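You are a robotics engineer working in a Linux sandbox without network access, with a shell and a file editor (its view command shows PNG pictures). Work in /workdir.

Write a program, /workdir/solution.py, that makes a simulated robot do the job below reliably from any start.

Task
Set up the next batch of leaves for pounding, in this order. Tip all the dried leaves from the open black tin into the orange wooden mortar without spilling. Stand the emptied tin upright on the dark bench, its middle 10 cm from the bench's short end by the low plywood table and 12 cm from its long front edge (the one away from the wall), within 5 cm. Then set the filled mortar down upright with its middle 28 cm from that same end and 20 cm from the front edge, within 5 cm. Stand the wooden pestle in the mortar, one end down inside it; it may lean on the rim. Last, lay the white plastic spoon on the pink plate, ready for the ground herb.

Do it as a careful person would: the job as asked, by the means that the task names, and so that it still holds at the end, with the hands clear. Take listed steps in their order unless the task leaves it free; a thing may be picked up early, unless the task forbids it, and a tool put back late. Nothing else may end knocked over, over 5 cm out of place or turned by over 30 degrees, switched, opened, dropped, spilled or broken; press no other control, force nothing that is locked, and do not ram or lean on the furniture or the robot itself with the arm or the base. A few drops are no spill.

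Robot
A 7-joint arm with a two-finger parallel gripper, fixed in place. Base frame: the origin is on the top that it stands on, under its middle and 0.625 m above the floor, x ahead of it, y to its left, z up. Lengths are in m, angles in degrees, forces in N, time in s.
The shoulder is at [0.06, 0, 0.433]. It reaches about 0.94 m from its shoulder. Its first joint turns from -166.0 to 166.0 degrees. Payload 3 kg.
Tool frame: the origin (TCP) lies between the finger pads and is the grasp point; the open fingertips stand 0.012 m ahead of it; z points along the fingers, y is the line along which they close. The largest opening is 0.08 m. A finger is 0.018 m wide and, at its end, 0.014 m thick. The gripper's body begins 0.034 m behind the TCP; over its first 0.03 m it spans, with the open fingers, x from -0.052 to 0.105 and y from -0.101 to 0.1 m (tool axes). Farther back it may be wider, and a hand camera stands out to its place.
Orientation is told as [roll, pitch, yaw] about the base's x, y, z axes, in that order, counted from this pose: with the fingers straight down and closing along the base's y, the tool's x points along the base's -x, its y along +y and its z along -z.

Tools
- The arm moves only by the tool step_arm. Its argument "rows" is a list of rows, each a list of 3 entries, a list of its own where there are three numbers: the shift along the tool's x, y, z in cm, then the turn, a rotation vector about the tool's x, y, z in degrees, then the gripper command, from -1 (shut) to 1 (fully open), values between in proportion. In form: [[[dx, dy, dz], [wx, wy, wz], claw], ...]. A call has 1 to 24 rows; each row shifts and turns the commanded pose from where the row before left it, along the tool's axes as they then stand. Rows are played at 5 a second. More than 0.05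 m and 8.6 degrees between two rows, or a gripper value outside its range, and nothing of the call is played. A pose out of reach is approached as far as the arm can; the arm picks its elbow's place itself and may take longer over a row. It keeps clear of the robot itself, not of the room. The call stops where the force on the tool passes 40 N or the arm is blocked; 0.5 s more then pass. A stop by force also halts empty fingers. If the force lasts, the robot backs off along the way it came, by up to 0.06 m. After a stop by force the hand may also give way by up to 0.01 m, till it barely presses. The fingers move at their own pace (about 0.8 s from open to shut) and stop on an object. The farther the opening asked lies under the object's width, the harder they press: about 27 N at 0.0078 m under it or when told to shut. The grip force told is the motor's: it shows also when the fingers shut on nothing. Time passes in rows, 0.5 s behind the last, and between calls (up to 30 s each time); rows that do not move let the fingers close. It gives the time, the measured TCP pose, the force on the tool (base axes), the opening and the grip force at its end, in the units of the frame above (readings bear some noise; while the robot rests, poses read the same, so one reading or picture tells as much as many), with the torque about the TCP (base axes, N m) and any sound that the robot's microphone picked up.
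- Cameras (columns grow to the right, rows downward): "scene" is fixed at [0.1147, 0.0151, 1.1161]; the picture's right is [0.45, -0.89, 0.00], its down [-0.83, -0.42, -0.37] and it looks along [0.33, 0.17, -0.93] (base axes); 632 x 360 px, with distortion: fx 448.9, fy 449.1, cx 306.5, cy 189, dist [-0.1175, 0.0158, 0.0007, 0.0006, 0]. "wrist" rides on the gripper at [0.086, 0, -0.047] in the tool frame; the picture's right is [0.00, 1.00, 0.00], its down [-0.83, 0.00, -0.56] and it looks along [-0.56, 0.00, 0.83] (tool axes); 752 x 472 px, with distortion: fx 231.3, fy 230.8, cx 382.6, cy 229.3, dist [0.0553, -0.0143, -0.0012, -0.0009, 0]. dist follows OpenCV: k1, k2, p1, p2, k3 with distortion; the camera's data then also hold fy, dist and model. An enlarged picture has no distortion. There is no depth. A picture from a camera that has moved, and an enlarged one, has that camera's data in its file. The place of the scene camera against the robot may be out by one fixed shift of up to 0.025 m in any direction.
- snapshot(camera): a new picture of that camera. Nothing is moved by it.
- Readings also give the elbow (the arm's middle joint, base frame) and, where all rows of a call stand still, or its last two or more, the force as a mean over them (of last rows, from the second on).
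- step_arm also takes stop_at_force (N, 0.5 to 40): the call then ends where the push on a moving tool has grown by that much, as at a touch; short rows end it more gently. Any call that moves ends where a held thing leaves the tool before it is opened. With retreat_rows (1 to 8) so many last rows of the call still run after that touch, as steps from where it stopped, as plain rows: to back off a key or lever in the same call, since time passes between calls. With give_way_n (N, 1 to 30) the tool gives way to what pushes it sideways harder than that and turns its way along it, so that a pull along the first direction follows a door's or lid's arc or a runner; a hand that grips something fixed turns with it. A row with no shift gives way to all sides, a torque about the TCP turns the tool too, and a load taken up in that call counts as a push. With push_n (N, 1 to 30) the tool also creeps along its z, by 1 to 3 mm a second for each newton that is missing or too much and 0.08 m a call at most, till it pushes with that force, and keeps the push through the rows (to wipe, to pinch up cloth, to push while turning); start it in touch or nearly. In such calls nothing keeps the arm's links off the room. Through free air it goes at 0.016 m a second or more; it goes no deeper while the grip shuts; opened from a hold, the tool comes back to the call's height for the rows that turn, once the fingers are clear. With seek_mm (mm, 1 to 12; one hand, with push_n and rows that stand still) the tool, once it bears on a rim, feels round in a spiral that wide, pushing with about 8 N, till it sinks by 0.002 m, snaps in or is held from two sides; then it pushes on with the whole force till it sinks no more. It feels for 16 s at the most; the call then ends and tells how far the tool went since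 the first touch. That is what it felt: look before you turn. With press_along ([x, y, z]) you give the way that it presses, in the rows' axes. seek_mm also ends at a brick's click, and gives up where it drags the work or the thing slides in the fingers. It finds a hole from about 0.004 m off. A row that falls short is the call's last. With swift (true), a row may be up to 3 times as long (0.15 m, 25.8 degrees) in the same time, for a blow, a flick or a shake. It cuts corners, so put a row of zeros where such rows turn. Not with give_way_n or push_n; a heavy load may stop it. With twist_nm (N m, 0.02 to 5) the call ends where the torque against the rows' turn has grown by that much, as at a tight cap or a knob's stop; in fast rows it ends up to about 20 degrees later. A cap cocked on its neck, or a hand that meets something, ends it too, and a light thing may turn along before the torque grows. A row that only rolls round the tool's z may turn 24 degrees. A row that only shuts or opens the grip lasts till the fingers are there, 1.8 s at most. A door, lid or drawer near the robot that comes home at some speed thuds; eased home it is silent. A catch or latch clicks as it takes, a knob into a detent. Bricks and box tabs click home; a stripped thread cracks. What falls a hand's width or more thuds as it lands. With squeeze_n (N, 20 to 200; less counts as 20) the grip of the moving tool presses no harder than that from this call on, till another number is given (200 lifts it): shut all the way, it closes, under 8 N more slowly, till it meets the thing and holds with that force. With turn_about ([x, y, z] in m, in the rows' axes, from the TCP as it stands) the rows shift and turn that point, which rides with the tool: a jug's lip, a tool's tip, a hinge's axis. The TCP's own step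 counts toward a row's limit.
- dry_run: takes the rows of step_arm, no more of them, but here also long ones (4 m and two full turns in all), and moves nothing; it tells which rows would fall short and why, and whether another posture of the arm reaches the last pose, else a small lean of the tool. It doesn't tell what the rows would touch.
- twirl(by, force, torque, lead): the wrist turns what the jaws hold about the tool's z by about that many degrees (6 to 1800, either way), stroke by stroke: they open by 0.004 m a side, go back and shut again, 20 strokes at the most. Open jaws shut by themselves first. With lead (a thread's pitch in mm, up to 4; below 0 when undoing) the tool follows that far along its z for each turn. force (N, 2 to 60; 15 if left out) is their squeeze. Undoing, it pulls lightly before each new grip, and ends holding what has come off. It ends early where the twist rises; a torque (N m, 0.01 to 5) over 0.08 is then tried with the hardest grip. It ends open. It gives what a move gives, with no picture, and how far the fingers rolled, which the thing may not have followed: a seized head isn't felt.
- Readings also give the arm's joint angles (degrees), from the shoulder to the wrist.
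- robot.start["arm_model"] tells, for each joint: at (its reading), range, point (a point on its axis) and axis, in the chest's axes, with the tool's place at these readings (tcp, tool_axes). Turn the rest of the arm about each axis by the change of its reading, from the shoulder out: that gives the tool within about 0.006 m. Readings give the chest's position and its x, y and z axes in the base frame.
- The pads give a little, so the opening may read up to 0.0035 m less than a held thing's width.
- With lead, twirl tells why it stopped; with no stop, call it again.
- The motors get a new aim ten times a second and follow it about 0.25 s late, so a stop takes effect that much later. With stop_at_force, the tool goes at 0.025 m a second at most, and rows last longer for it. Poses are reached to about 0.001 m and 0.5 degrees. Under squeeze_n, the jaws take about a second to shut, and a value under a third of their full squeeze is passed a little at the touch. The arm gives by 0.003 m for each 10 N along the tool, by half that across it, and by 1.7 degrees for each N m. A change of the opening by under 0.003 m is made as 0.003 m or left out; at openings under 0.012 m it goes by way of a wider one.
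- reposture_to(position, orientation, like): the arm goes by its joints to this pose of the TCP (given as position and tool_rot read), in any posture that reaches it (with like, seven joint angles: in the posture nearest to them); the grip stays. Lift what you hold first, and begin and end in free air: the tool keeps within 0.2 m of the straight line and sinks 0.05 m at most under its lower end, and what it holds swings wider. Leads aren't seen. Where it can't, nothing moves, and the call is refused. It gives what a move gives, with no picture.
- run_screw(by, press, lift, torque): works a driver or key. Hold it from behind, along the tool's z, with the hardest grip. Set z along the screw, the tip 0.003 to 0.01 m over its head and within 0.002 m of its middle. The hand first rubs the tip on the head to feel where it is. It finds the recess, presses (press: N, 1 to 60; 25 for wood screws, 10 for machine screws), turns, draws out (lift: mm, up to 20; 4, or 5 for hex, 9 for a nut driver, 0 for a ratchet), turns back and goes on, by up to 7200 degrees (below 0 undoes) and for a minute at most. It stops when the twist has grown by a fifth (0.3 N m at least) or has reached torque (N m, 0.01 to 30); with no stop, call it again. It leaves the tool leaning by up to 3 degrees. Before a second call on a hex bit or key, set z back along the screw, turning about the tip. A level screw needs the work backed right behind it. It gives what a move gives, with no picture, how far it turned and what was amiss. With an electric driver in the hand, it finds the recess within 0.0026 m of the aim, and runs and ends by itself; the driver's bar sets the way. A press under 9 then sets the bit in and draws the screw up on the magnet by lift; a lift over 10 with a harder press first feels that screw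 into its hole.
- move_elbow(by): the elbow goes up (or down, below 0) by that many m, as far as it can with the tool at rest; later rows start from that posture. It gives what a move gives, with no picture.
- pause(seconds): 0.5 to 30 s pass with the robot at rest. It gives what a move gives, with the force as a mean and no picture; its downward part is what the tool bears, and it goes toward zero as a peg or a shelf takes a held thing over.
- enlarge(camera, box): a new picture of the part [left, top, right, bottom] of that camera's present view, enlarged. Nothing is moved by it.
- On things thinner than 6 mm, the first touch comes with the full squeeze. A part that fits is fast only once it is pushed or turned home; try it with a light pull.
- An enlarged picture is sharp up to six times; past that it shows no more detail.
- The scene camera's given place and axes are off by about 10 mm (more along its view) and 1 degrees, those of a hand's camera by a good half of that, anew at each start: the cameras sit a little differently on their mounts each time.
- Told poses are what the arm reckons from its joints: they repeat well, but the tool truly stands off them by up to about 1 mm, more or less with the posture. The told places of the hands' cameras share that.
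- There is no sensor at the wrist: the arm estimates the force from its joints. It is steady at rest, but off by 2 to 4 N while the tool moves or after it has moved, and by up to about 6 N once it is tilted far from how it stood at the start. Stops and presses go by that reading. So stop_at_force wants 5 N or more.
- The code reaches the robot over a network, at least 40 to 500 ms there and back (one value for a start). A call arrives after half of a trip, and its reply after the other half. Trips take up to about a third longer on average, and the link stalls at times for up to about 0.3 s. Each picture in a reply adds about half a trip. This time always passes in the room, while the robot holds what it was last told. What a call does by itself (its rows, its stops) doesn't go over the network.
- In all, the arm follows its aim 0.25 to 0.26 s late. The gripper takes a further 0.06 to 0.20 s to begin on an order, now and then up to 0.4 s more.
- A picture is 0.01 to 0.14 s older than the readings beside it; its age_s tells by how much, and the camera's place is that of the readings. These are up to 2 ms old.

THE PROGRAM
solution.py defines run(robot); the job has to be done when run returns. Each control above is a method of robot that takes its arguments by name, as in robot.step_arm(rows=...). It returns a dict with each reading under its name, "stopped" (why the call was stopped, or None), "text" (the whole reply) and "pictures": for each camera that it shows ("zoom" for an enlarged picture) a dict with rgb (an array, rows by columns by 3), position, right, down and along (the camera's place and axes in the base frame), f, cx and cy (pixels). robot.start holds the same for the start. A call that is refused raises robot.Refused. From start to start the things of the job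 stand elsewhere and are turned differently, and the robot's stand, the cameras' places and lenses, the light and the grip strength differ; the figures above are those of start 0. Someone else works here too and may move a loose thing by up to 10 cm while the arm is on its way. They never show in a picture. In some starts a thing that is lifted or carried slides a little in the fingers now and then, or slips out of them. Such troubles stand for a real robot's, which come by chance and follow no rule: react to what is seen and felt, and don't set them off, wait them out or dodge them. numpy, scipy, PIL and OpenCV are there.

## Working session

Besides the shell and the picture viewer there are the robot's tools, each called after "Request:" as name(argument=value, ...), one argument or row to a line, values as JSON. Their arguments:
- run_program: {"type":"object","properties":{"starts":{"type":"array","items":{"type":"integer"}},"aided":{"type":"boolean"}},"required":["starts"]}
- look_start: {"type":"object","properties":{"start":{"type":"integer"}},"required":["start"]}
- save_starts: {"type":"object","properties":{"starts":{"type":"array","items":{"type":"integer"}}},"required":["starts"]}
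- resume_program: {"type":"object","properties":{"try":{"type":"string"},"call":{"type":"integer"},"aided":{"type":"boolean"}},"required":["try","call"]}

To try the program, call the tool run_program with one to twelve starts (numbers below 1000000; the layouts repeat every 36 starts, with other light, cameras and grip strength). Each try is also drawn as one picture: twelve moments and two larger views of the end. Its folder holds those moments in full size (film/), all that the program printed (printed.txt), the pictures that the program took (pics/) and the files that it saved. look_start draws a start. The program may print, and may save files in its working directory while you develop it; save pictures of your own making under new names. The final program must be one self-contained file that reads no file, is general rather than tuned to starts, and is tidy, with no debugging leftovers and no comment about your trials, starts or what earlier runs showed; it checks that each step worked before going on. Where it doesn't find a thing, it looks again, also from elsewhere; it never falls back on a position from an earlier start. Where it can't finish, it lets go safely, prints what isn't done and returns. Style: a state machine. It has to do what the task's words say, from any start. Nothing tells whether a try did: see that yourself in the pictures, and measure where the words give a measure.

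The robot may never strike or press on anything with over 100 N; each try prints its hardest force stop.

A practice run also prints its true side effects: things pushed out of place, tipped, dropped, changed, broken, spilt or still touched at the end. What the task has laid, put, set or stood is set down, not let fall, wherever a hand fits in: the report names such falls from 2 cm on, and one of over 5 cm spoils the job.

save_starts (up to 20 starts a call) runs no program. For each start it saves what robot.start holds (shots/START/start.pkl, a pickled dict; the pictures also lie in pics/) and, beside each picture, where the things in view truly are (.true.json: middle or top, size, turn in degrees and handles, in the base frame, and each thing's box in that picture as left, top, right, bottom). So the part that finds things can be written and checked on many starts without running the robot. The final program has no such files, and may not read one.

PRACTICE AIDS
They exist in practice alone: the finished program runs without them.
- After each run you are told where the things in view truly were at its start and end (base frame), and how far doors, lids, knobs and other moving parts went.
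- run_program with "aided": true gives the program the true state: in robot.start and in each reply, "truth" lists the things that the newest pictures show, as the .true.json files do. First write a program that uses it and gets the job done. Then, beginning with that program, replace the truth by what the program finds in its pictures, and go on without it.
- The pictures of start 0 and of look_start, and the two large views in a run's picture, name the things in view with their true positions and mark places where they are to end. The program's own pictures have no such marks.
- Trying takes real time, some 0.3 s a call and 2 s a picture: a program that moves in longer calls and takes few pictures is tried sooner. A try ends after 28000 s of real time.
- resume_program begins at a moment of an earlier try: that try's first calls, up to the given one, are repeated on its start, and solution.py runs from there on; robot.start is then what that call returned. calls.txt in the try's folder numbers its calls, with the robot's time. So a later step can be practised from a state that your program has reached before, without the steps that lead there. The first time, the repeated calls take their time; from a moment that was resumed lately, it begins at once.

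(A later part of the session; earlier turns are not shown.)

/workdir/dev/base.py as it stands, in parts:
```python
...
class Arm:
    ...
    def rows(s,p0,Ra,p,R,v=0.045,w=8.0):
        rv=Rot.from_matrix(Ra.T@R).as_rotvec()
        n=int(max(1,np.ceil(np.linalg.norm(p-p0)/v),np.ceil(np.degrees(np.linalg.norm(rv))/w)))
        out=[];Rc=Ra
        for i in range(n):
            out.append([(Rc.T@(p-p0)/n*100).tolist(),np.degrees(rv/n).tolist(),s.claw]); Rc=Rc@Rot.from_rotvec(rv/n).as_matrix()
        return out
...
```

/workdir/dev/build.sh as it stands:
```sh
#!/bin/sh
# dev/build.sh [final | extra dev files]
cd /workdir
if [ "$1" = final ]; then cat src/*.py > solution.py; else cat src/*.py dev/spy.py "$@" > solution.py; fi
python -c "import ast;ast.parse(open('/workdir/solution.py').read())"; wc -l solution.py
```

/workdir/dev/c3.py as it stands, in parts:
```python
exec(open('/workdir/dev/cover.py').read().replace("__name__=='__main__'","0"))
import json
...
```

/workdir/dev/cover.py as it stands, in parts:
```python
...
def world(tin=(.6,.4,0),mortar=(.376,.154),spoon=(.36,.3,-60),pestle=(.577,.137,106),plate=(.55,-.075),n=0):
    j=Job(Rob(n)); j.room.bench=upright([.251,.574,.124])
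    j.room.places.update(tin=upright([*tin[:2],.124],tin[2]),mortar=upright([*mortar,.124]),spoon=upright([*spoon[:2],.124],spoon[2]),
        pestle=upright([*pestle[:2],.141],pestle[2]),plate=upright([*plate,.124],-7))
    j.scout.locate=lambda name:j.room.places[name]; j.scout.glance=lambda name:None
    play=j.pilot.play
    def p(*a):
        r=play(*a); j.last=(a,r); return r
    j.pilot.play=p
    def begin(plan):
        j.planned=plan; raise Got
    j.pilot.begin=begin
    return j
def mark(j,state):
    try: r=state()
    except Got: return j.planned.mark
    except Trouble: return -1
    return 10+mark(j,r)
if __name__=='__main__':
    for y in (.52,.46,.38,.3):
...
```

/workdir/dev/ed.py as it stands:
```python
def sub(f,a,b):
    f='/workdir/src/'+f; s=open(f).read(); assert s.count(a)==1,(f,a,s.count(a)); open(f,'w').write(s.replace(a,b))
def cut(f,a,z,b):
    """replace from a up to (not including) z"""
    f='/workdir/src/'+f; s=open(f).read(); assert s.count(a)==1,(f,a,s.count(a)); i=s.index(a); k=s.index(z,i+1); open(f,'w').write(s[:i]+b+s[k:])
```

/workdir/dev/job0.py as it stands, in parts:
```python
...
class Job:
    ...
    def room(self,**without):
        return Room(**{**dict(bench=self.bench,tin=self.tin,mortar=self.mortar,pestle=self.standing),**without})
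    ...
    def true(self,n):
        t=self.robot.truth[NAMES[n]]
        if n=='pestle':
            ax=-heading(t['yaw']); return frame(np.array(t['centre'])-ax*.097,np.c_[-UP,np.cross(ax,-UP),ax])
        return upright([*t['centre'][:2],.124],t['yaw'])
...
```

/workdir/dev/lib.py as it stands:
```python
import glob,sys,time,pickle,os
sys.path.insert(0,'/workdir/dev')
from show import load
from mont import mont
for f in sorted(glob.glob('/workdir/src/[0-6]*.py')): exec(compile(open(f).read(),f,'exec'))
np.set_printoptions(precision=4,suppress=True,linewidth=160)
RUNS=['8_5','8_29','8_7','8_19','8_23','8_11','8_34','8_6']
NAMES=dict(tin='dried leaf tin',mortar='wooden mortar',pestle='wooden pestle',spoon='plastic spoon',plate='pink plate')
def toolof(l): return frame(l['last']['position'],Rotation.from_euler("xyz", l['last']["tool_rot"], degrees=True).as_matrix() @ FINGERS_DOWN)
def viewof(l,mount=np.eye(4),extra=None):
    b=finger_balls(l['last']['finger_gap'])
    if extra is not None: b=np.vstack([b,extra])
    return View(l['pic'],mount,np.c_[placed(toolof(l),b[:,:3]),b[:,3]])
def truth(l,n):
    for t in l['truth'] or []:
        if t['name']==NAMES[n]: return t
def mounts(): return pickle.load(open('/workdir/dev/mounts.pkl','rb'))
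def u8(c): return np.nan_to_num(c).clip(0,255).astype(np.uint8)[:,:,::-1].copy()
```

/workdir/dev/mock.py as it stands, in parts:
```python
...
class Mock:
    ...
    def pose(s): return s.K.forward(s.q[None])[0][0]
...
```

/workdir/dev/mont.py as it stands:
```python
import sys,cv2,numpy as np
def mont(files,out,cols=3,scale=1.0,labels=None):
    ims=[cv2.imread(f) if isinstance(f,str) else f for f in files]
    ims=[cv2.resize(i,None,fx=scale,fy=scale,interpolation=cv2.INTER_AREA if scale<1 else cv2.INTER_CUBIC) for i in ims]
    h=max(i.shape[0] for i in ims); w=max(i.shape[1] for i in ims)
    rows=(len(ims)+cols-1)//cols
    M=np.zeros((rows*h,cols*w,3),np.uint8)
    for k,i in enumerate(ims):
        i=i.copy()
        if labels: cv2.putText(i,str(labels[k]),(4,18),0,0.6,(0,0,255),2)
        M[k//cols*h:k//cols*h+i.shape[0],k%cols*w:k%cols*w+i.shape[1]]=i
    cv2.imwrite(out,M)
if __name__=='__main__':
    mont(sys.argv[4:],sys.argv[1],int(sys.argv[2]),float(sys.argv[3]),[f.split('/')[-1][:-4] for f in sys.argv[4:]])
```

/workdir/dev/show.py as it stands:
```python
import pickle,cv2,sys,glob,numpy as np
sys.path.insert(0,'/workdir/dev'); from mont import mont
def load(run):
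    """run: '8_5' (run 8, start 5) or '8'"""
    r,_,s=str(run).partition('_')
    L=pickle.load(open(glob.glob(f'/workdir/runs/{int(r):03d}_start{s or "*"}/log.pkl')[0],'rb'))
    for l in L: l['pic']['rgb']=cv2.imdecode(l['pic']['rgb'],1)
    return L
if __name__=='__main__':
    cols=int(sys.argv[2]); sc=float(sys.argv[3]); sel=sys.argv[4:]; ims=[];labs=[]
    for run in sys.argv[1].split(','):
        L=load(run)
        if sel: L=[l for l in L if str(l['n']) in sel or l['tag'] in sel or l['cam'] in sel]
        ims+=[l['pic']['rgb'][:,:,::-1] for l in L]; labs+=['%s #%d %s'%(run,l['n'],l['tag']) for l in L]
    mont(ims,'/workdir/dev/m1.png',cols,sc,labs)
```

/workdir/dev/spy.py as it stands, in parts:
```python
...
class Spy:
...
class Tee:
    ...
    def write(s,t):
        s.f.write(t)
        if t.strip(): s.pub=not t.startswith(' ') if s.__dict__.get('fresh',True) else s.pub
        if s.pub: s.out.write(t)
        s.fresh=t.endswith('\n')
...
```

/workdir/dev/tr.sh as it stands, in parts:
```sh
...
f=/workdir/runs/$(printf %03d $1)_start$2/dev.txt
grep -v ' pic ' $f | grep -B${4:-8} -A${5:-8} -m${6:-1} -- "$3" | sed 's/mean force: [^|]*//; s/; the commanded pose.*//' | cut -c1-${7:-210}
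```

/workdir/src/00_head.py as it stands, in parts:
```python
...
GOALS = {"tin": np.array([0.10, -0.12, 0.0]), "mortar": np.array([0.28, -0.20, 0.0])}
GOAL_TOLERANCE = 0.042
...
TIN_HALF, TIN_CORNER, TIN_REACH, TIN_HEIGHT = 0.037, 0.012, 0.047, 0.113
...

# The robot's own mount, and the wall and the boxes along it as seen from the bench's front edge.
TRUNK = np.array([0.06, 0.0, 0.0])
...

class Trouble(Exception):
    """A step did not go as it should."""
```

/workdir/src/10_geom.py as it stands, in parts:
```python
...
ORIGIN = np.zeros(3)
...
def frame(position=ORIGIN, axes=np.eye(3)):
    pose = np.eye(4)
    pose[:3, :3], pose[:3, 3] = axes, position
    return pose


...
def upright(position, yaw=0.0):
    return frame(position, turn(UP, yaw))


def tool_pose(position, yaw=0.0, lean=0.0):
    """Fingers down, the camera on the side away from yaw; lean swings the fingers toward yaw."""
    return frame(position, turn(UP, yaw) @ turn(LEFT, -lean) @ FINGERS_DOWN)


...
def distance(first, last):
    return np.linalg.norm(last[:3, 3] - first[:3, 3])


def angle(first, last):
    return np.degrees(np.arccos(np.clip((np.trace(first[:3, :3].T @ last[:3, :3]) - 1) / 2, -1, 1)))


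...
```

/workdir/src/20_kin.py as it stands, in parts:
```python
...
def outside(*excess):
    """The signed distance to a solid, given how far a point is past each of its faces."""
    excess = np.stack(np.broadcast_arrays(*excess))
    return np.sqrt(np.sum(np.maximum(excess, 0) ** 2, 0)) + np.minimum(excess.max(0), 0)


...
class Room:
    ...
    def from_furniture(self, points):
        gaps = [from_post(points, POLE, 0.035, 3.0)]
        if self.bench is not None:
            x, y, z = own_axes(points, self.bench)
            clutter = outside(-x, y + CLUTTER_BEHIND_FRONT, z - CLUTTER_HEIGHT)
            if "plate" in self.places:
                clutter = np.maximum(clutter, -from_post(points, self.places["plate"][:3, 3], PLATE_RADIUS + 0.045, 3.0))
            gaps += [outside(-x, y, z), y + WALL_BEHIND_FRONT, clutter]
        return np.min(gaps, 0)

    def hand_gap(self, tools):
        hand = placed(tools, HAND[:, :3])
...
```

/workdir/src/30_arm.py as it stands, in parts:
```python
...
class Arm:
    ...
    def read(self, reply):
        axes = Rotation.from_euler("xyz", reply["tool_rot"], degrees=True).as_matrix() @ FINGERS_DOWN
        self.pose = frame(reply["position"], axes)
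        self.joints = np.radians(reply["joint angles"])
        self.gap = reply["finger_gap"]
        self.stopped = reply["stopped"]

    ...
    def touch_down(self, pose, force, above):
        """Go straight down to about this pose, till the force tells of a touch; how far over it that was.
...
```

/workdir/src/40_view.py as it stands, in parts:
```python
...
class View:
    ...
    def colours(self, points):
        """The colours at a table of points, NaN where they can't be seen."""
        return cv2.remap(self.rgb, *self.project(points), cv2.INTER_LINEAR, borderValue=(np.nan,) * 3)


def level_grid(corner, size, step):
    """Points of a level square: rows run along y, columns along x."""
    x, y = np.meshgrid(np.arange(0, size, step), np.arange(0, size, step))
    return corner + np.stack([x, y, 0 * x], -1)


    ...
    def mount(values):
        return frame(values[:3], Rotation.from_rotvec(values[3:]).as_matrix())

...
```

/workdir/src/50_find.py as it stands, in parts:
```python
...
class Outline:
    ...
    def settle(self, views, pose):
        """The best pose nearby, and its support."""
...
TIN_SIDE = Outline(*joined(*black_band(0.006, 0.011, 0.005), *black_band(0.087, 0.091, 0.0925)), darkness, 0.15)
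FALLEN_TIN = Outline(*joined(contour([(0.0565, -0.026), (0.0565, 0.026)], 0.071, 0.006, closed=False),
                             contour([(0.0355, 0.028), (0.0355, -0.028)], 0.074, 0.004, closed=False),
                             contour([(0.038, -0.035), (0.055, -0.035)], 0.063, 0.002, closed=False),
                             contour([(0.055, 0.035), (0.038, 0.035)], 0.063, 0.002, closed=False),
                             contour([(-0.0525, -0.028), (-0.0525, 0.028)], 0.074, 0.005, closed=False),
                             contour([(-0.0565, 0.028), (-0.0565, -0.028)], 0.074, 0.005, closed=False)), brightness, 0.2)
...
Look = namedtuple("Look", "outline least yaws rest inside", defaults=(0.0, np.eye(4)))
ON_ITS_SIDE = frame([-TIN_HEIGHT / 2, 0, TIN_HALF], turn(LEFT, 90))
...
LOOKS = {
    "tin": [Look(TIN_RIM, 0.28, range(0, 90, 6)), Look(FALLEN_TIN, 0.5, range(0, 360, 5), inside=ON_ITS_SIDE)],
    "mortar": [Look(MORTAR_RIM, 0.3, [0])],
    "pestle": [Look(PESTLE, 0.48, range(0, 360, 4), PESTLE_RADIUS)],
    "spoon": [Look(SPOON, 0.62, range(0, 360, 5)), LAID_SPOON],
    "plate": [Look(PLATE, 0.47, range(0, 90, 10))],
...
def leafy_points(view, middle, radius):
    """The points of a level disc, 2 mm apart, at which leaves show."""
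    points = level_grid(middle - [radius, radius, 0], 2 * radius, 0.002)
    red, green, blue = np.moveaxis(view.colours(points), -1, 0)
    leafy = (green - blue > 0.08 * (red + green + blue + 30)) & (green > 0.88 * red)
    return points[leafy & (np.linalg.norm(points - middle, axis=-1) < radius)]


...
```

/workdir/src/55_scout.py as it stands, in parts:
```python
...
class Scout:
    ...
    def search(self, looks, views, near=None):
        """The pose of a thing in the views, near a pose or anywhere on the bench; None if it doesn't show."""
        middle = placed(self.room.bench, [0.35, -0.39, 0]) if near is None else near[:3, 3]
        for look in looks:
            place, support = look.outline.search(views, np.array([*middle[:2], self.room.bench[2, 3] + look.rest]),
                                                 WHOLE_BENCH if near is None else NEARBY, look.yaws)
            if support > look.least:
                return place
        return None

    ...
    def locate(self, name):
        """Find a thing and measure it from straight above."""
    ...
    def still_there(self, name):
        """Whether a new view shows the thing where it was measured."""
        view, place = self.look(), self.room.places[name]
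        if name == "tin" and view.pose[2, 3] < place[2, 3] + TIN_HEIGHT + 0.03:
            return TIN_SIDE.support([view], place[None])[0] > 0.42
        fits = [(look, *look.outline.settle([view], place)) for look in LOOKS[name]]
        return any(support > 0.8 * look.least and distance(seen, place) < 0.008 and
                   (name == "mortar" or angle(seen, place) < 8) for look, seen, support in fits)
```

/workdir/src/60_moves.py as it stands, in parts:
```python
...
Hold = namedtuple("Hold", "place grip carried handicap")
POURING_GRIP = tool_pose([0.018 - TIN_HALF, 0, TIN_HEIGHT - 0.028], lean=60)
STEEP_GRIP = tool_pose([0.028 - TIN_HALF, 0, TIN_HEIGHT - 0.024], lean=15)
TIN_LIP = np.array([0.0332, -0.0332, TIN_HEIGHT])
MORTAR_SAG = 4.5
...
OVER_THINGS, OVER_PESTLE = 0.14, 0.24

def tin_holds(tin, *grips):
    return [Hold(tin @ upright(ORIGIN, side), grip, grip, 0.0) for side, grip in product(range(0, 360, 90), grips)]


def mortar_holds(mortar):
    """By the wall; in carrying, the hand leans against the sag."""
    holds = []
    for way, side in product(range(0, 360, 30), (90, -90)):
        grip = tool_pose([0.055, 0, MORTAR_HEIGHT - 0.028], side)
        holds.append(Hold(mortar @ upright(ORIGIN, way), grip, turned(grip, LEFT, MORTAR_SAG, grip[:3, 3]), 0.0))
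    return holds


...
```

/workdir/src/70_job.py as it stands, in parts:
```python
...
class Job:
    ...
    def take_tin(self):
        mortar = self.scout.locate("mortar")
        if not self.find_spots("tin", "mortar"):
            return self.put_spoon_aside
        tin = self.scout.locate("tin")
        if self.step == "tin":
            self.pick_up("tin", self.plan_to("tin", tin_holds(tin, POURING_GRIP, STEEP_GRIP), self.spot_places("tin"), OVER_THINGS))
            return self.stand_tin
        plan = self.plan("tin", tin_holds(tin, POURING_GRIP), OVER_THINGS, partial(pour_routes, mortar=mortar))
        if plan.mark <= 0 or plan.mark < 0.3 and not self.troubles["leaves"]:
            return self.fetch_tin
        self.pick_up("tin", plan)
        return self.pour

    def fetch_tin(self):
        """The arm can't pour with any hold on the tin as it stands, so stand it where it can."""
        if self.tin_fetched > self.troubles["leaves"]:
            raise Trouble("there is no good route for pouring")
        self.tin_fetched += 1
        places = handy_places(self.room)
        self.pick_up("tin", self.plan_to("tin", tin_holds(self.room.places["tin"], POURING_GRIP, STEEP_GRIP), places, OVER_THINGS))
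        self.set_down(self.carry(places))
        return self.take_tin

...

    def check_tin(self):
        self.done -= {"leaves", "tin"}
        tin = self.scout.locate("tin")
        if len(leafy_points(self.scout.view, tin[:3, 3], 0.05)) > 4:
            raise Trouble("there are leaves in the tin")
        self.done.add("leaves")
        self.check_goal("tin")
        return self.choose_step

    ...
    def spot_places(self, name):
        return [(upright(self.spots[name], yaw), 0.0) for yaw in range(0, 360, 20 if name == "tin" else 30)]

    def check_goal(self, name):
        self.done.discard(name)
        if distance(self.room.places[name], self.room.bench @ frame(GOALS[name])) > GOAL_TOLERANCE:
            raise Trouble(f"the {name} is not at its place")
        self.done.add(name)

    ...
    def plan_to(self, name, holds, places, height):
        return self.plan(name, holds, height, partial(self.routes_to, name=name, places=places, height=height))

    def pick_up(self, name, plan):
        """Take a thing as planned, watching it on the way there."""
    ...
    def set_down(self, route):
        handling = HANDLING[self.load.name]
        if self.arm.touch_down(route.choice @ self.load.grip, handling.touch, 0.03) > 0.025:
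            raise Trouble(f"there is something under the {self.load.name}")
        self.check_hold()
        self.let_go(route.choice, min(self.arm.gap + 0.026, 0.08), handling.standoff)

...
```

```bash
cd /workdir; python - <<'E'
exec(open('/workdir/dev/ed.py').read())
sub('50_find.py','Look(FALLEN_TIN, 0.5,','Look(FALLEN_TIN, 0.57,')
sub('60_moves.py','''STEEP_GRIP = tool_pose([0.028 - TIN_HALF, 0, TIN_HEIGHT - 0.024], lean=15)
''','''STEEP_GRIPS = [tool_pose([0, 0, TIN_HEIGHT - 0.024], lean=lean) for lean in (0, 20)]
''')
cut('60_moves.py','def tin_holds(','def mortar_holds','''def pouring_holds(tin):
    return [Hold(tin @ upright(ORIGIN, side), POURING_GRIP, POURING_GRIP, 0.0) for side in range(0, 360, 90)]


def tin_holds(tin):
    """From the side or from above; a tin that has fallen over, from the side that is up."""
    if not is_upright(tin):
        return pouring_holds(tin)[:1]
    return pouring_holds(tin) + [Hold(tin @ upright(ORIGIN, side), grip, grip, 0.3 * number)
                                 for side, (number, grip) in product(range(0, 360, 90), enumerate(STEEP_GRIPS))]


''')
sub('10_geom.py','''def tool_pose(''','''def is_upright(pose):
    return pose[2, 2] > 0.9


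def tool_pose(''')
sub('55_scout.py','''            if support > look.least:
                return place
''','''            if support > look.least:
                return place @ look.inside
''')
cut('55_scout.py','''        if name == "tin" and view''','\n\n\n' if False else '''(name == "mortar" or''','''        if name == "tin" and is_upright(place) and view.pose[2, 3] < place[2, 3] + TIN_HEIGHT:
            return TIN_SIDE.support([view], place[None])[0] > 0.42
        for look in LOOKS[name]:
            expected = place @ np.linalg.inv(look.inside)
            seen, support = look.outline.settle([view], expected)
            if support > 0.8 * look.least and distance(seen, expected) < 0.008 and ''')
sub('55_scout.py','''(name == "mortar" or angle(seen, place) < 8) for look, seen, support in fits)
''','''(name == "mortar" or angle(seen, expected) < 8):
                return True
        return False
''')
cut('70_job.py','''        if self.step == "tin":''','        if plan.mark <= 0','''        if not self.shows_leaves(tin):
            self.pick_up("tin", self.plan_to("tin", tin_holds(tin), self.spot_places("tin"), OVER_THINGS))
            return self.stand_tin
        plan = self.plan("tin", pouring_holds(tin), OVER_THINGS, partial(pour_routes, mortar=mortar))
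''')
sub('70_job.py','tin_holds(self.room.places["tin"], POURING_GRIP, STEEP_GRIP)','tin_holds(self.room.places["tin"])')
sub('70_job.py','''        tin = self.scout.locate("tin")
        if len(leafy_points(self.scout.view, tin[:3, 3], 0.05)) > 4:
''','''        if self.shows_leaves(self.scout.locate("tin")):
''')
sub('70_job.py','''    def check_tin(self):''','''    def shows_leaves(self, tin):
        return is_upright(tin) and len(leafy_points(self.scout.view, tin[:3, 3], 0.05)) > 4

    def check_tin(self):''')
sub('70_job.py','''        if distance(self.room.places[name], self.room.bench @ frame(GOALS[name])) > GOAL_TOLERANCE:
            raise Trouble(f"the {name} is not at its place")''','''        place = self.room.places[name]
        if not is_upright(place) or distance(place, self.room.bench @ frame(GOALS[name])) > GOAL_TOLERANCE:
            raise Trouble(f"the {name} does not stand at its place")''')
sub('70_job.py','''        if self.arm.touch_down(route.choice @ self.load.grip, handling.touch, 0.03) > 0.025:''','''        if self.arm.touch_down(route.choice @ self.load.grip, handling.touch, 0.048) > 0.045:''')
s=open('/workdir/dev/cover.py').read()
s=s.replace("j.scout.glance=lambda name:None","j.scout.glance=lambda name:None; j.shows_leaves=is_upright")
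open('/workdir/dev/cover.py','w').write(s)
E
cat > dev/c4.py <<'E'
exec(open('/workdir/dev/cover.py').read().replace("__name__=='__main__'","0"))
for x,y in [(.55,.31),(.68,.52),(.74,.46),(.73,.37),(.8,.46)]:
    o=[]
    for yaw in range(0,90,15):
        j=world(tin=(x,y,yaw)); j.step='leaves'; j.spoon_put_aside=True; m=mark(j,j.fetch_tin); o.append('%.2f/%2.0f'%(m,np.degrees(np.arccos(-j.planned.route.choice.grip[2,2])) if m>0 else -1))
    print(x,y,*o,flush=True)
print('lying')
for x,y in [(.33,.5),(.46,.42),(.33,.36),(.52,.28),(.6,.5),(.5,.1)]:
    o=[]
    for yaw in range(0,360,30):
        j=world(spoon=(.62,.33,0)); j.room.places['tin']=upright([x,y,.124],yaw)@ON_ITS_SIDE; j.step='leaves'; j.spoon_put_aside=True; o.append('%5.2f'%mark(j,j.take_tin))
    print(x,y,*o,flush=True)
E
python dev/c4.py
```

```text
0.55 0.31 1.00/ 0 1.00/ 0 1.00/ 0 1.00/ 0 1.00/ 0 1.00/ 0
0.68 0.52 0.88/60 0.88/60 1.00/20 1.00/20 0.88/60 0.88/60
0.74 0.46 0.88/60 0.88/60 1.00/20 1.00/20 0.88/60 0.88/60
0.73 0.37 1.00/ 0 1.00/ 0 1.00/ 0 1.00/ 0 1.00/ 0 1.00/ 0
0.8 0.46 0.79/60 0.72/60 0.83/20 0.71/60 0.88/60 0.88/60
lying
0.33 0.5  0.73  0.88  0.88  0.88  0.88  0.88  0.88  0.88  0.84 -0.02  0.06  0.79
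0.46 0.42  0.88  0.88  0.88  0.88  0.88  0.88  0.88  0.88 -1.00 -0.00  0.52  0.55
0.33 0.36  0.85  0.88  0.88  0.88  0.88  0.88  0.80  0.03 -0.07 -1.67  0.40  0.73
0.52 0.28  0.88  0.88  0.88  0.88  0.88  0.87  0.24 -0.01 -0.21 -0.01  0.32  0.73
0.6 0.5 -1.00 -1.00 -1.00 -1.00  0.88  0.88  0.88  0.88  0.88 -0.01  0.72 -1.00
0.5 0.1 -0.04 -0.90 -0.07 -1.96 -0.02 -0.11 -0.00 -0.07 -0.52 -0.57 -0.01 -0.12
```

```bash
cd /workdir; python - <<'E'
import glob,json,pickle
T={}
def add(d):
    for t in d or []:
        if 'centre' in t: T.setdefault((t['name'],round(t['centre'][0],1),round(t['centre'][1],1)),t)
for f in glob.glob('shots/*/pics/*.true.json'):
    d=json.load(open(f)); add(d if isinstance(d,list) else d.get('things'))
for f in glob.glob('runs/012_*/log.pkl'):
    for l in pickle.load(open(f,'rb')): add(l['truth'])
for k,t in sorted(T.items()):
    if not any(w in k[0] for w in ('leaf tin','spoon','wooden')): print(k[0],t['centre'],t.get('size'),t.get('foot_top_z'))
E
python - <<'E'
exec(open('/workdir/dev/lib.py').read())
L=load('12_46'); m=L[-1]['mount']; ims=[]
for l in [L[0],L[5],L[7]]:
    v=viewof(l,m); im=u8(v.colours(level_grid(np.array([.2,-.3,.124]),1.1,.0025)))[::-1][50:].copy()
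    for x in (.5,.7,.9,1.1): cv2.line(im,(int((x-.2)/.0025),0),(int((x-.2)/.0025),8),(0,0,255),2)
    for y in (0,.2,.4): cv2.line(im,(0,389-int((y+.3)/.0025)),(8,389-int((y+.3)/.0025)),(0,0,255),2)
    ims.append(im)
cv2.imwrite('/workdir/dev/m1.png',np.hstack(ims))
E
```

```text
filter bag pack [0.396, -0.072, 0.129] [0.072, 0.1, 0.007] [0.125, 0.132]
heat sealer [0.319, 0.052, 0.135] [0.178, 0.025, 0.019] [0.125, 0.144]
lid [0.77, 0.21, 0.134] [0.082, 0.082, 0.018] [0.125, 0.143]
pink plate [0.55, -0.075, 0.136] [0.226, 0.226, 0.022] [0.125, 0.147]
pocket scale [0.42, 0.032, 0.132] [0.044, 0.073, 0.014] [0.125, 0.139]
scale power key [0.435, 0.058, 0.137] None None
scale tare key [0.399, 0.053, 0.137] None None
sealed sachet [0.719, 0.036, 0.172] [0.006, 0.105, 0.086] [0.129, 0.215]
sealed sachet [0.75, 0.036, 0.171] [0.006, 0.105, 0.084] [0.129, 0.213]
sealer cord [0.249, 0.33, -0.09] None None
sealer jaw [0.351, 0.043, 0.135] None None
sealer plug [0.271, 0.425, 0.029] [0.034, 0.036, 0.047] [0.011, 0.047]
sealer power key [0.298, 0.082, 0.145] None None
spare plastic liner sheet [0.971, 0.185, 0.124] None None
stacked drawstring tea bag [0.732, -0.09, 0.204] [0.056, 0.07, 0.008] [0.189, 0.22]
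stacked drawstring tea bag [0.768, -0.059, 0.188] [0.056, 0.07, 0.008] [0.182, 0.193]
```

View /workdir/dev/m1.png

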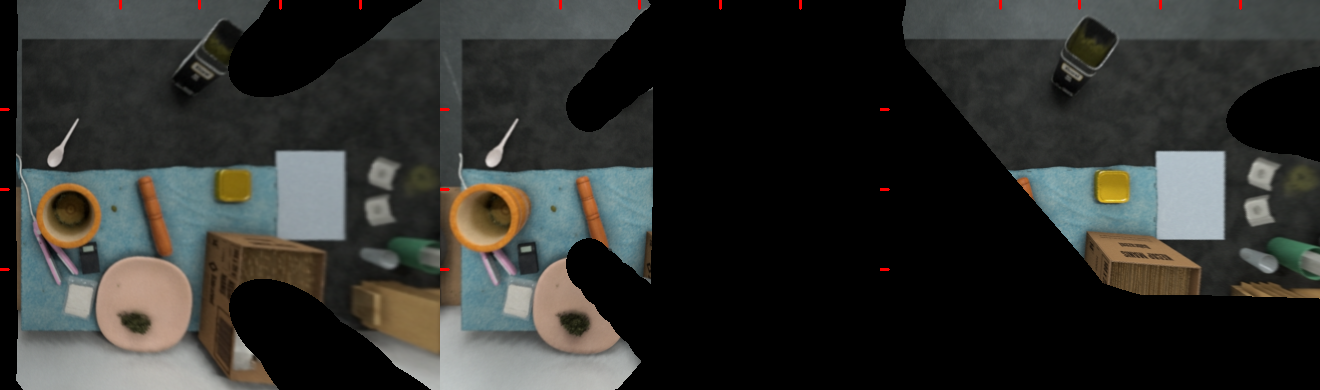

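```bash
cd /workdir; python - <<'E'
exec(open('/workdir/dev/ed.py').read())
cut('00_head.py',"# The robot's own mount",'\n\nclass Trouble','''# The robot's own mount.
TRUNK = np.array([0.06, 0.0, 0.0])
POLE = np.array([-0.13, 0.17, 0.0])

# What the arm keeps out of, as blocks in the bench's frame (least x, greatest y, greatest z):
# the bench, the wall, the small things along the wall, the boxes beyond them.
BLOCKS = [(0.0, 0.0, 0.0), (-9.0, -0.78, 9.0), (0.0, -0.47, 0.026), (0.445, -0.48, 0.11)]
''')
cut('20_kin.py','            clutter = outside(-x','        return np.min(gaps, 0)\n\n    def hand_gap','''            gaps += [outside(first - x, y - front, z - top) for first, front, top in BLOCKS]
''')
sub('60_moves.py','''        return pouring_holds(tin)[:1]
''','''        return [Hold(tin, grip, grip, 0.3 * number)
                for number, grip in enumerate((POURING_GRIP, POURING_GRIP @ upright(ORIGIN, 180)))]
''')
E
sed -i 's/^for x,y in \[(.55,.31).*/for x,y in []:/' dev/c4.py; python dev/c4.py; dev/build.sh; sed -n 50,56p runs/012_start51/calls.txt
```

```text
lying
0.33 0.5  0.73  0.88  0.88  0.88  0.88  0.88  0.88  0.88  0.84  1.00  1.00  1.00
0.46 0.42  0.88  0.88  0.88  0.88  0.88  0.88  0.88  0.88  0.93  1.00  1.00  1.00
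0.33 0.36  0.85  0.88  0.88  0.88  0.88  0.88  0.80  0.03 -0.07 -0.04  0.40  1.00
0.52 0.28  0.88  0.88  0.88  0.88  0.88  0.87  0.24 -0.01 -0.21  0.13  0.32  1.00
0.6 0.5 -1.00 -1.00 -1.00 -1.00  0.88  0.88  0.88  0.88  0.88  1.00  1.00  1.00
0.5 0.1  0.88  0.88  0.16 -0.07 -0.02 -0.11 -0.00 -0.07 -0.03  0.79  0.82  0.88
1525 solution.py
50 103.1 s pause
51 108.3 s step_arm
52 108.4 s snapshot
53 114.1 s step_arm
54 115.1 s step_arm
55 117.9 s step_arm
56 120.0 s reposture_to
```

Request:
resume_program(
  try="012_start51",
  call=55,
  aided=true,
)

```text
start 51: the program ran to its end; ended at 400 s after 146 calls; force stops 0; side effects: none; picture: runs/013_start51/film.png
truly, at the start (base frame, m): dried leaf tin middle [0.604, 0.462, 0.181], turned -160.0 degrees; wooden mortar middle [0.376, 0.154, 0.181], turned 180.0 degrees; bench front strip top [0.88, 0.445, 0.124], turned 180.0 degrees; wooden pestle middle [0.577, 0.137, 0.141], turned -74.0 degrees; mortar top [0.376, 0.154, 0.151], turned 180.0 degrees; plastic spoon middle [0.365, 0.322, 0.126], turned 29.0 degrees; pink plate middle [0.55, -0.075, 0.136], turned 173.0 degrees
truly, at the end (base frame, m): dried leaf tin middle [0.358, 0.458, 0.181], turned -150.0 degrees; wooden mortar middle [0.535, 0.372, 0.18], turned 150.0 degrees; bench front strip top [0.88, 0.445, 0.124], turned 180.0 degrees; wooden pestle middle [0.559, 0.35, 0.24], turned 142.0 degrees; plastic spoon middle [0.551, -0.063, 0.131], turned -36.0 degrees; pink plate middle [0.55, -0.075, 0.136], turned 173.0 degrees; lid middle [0.77, 0.21, 0.134], turned 180.0 degrees; sealed sachet middle [0.715, 0.035, 0.171], turned 176.0 degrees
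truly, parts that move: scale power key slides from 0 (shut) to 1 (open) mm: -0 at the start, -0 to -0 on the way, -0 at the end; scale tare key slides from 0 (shut) to 1 (open) mm: -0 at the start, -0 to -0 on the way, -0 at the end; sealer power key slides from 0 (shut) to 2 (open) mm: -0 at the start, -0 to -0 on the way, -0 at the end; sealer jaw turns from 15 (shut) to 0 (open) degrees: 14.7 at the start, 14.7 to 14.7 on the way, 14.7 at the end
take_tin: the tin is not where it was
The job is done.
```

```bash
cd /workdir; grep -v ' pic \|play' runs/013_start51/dev.txt | sed -n '/calibrate/,/check_tin/p' | grep '>\|!!\|pick_up.set_gap\|^t' | sed 's/mean force: [^|]*//; s/; the commanded pose.*//; s/ q\[[^]]*\]//' | cut -c1-150; python - <<'E'
import sys; sys.path.insert(0,'/workdir/dev')
from show import load; from mont import mont
L=[l for l in load('13_51') if '_tin' in l['tag']][1:]
L=[l for l in L if 'look_from' not in l['tag'] or l is L[0]][:8]
mont([l['pic']['rgb'][:,:,::-1] for l in L],'/workdir/dev/m1.png',4,.42,['#%d %s'%(l['n'],l['tag'][:22]) for l in L])
E
```

```text
  > calibrate [ 6.9 -0.7  7. ] 0.1251
  > search BENCH_CORNER (0.2523 0.5720 0.124 y0) s0.64
  > search TIN_RIM (0.8196 0.0612 0.124 y86) s-0.11
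  > search FALLEN_TIN (0.4624 0.4184 0.124 y-21) s0.64
  > search MORTAR_RIM (0.3758 0.1511 0.124 y-3) s0.59
  > search PESTLE (0.5781 0.1359 0.141 y106) s0.68
  > search SPOON (0.3654 0.3213 0.124 y29) s0.79
  > search PLATE (0.5509 -0.0736 0.124 y83) s0.58
  > search MORTAR_RIM (0.3765 0.1534 0.124 y-6) s0.79
  > search SPOON (0.3657 0.3216 0.124 y30) s0.86
  > choose_spots {'tin': [0.357, 0.461, 0.124], 'mortar': [0.532, 0.372, 0.124]}True
  > search TIN_RIM (0.3445 0.3844 0.124 y27) s0.05
  > search FALLEN_TIN (0.4616 0.4169 0.124 y-20) s0.72
   #34 take_tin.pick_up.set_gap step2 t183 p[0.5165, 0.3961, 0.3721] F[0.6, -0.6, -2.1] gap 0.0796/0 
  > settle TIN_RIM d2.9 a1 s0.01
  > settle FALLEN_TIN d0.5 a1 s0.69
  > settle TIN_RIM d0.6 a2 s0.13
  > settle FALLEN_TIN d7.8 a11 s0.24
take_tin: the tin is not where it was
  > search MORTAR_RIM (0.3763 0.1536 0.124 y1) s0.79
  > search SPOON (0.3659 0.3216 0.124 y30) s0.84
  > choose_spots {'tin': [0.357, 0.461, 0.124], 'mortar': [0.532, 0.372, 0.124]}True
  > search TIN_RIM (0.3762 0.3171 0.124 y28) s0.16
  > search FALLEN_TIN (0.4615 0.4168 0.124 y-20) s0.73
   #48 take_tin.pick_up.set_gap step2 t209 p[0.5158, 0.397, 0.3719] F[-0.2, -1.2, -1.3] gap 0.0796/0 
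  > settle TIN_RIM d2.2 a1 s-0.04
  > settle FALLEN_TIN d0.2 a0 s0.68
   #53 take_tin.pick_up.set_gap step2 t222 p[0.4873, 0.4074, 0.1804] F[0.6, -1.5, -1.8] gap 0.0734/35 
  > follow_tin d[0. 0. 0.] a0
  > touch_down 0.0 mm
```

View /workdir/dev/m1.png

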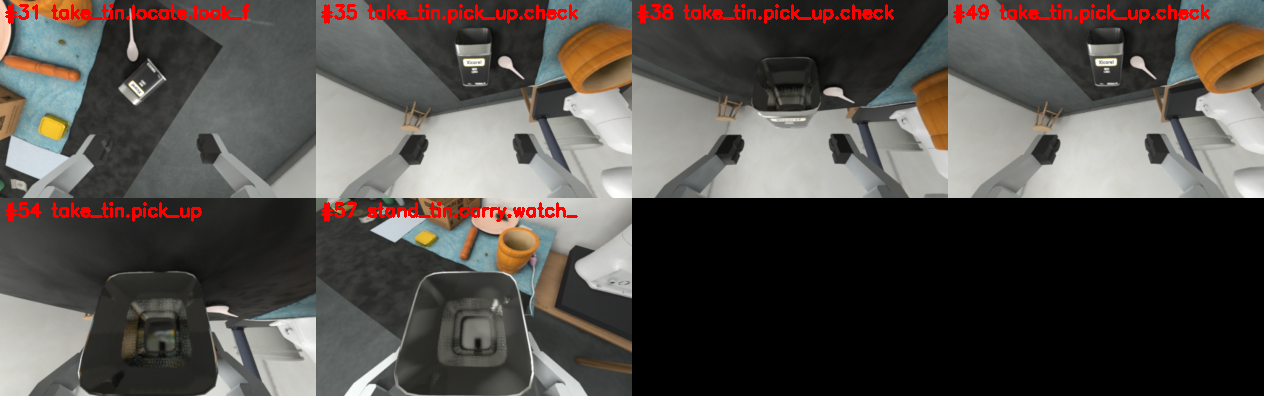

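```bash
cd /workdir
cat > dev/drops.py <<'E'


# ---- dev only: let things fall mid-carry
_rng=np.random.default_rng(); _todo={'stand_tin.carry':_rng.uniform(.5,.95),'stand_pestle.bring_to_mortar':_rng.uniform(.05,.9),'lay_spoon.carry':_rng.uniform(.1,.9)}
_get=Spy.__getattr__
def _get2(s,name):
    call=_get(s,name)
    if name!='step_arm': return call
    def w(**kw):
        fs=[]; f=sys._getframe(1)
        while f is not None and f.f_code.co_name!='run': fs.append(f.f_code.co_name); f=f.f_back
        tag='.'.join(x for x in fs[::-1] if x not in('go','follow'))
        if tag in _todo:
            k=int(_todo.pop(tag)*len(kw['rows'])); rows=[[r[0],r[1],r[2]] for r in kw['rows']]; op=min(s.last['finger_gap']+.014,.08)/.04-1
            for r in rows[k:k+3]: r[2]=op
            print('DROP',tag,k,len(rows)); call(rows=rows[:k+3]); o=call(rows=[[[0,0,0],[0,0,0],-1]]*2); o=dict(o); o['stopped']='the held thing left the tool (dev)'; return o
        return call(**kw)
    return w
Spy.__getattr__=_get2
E
dev/build.sh dev/drops.py
```

```text
1544 solution.py
```

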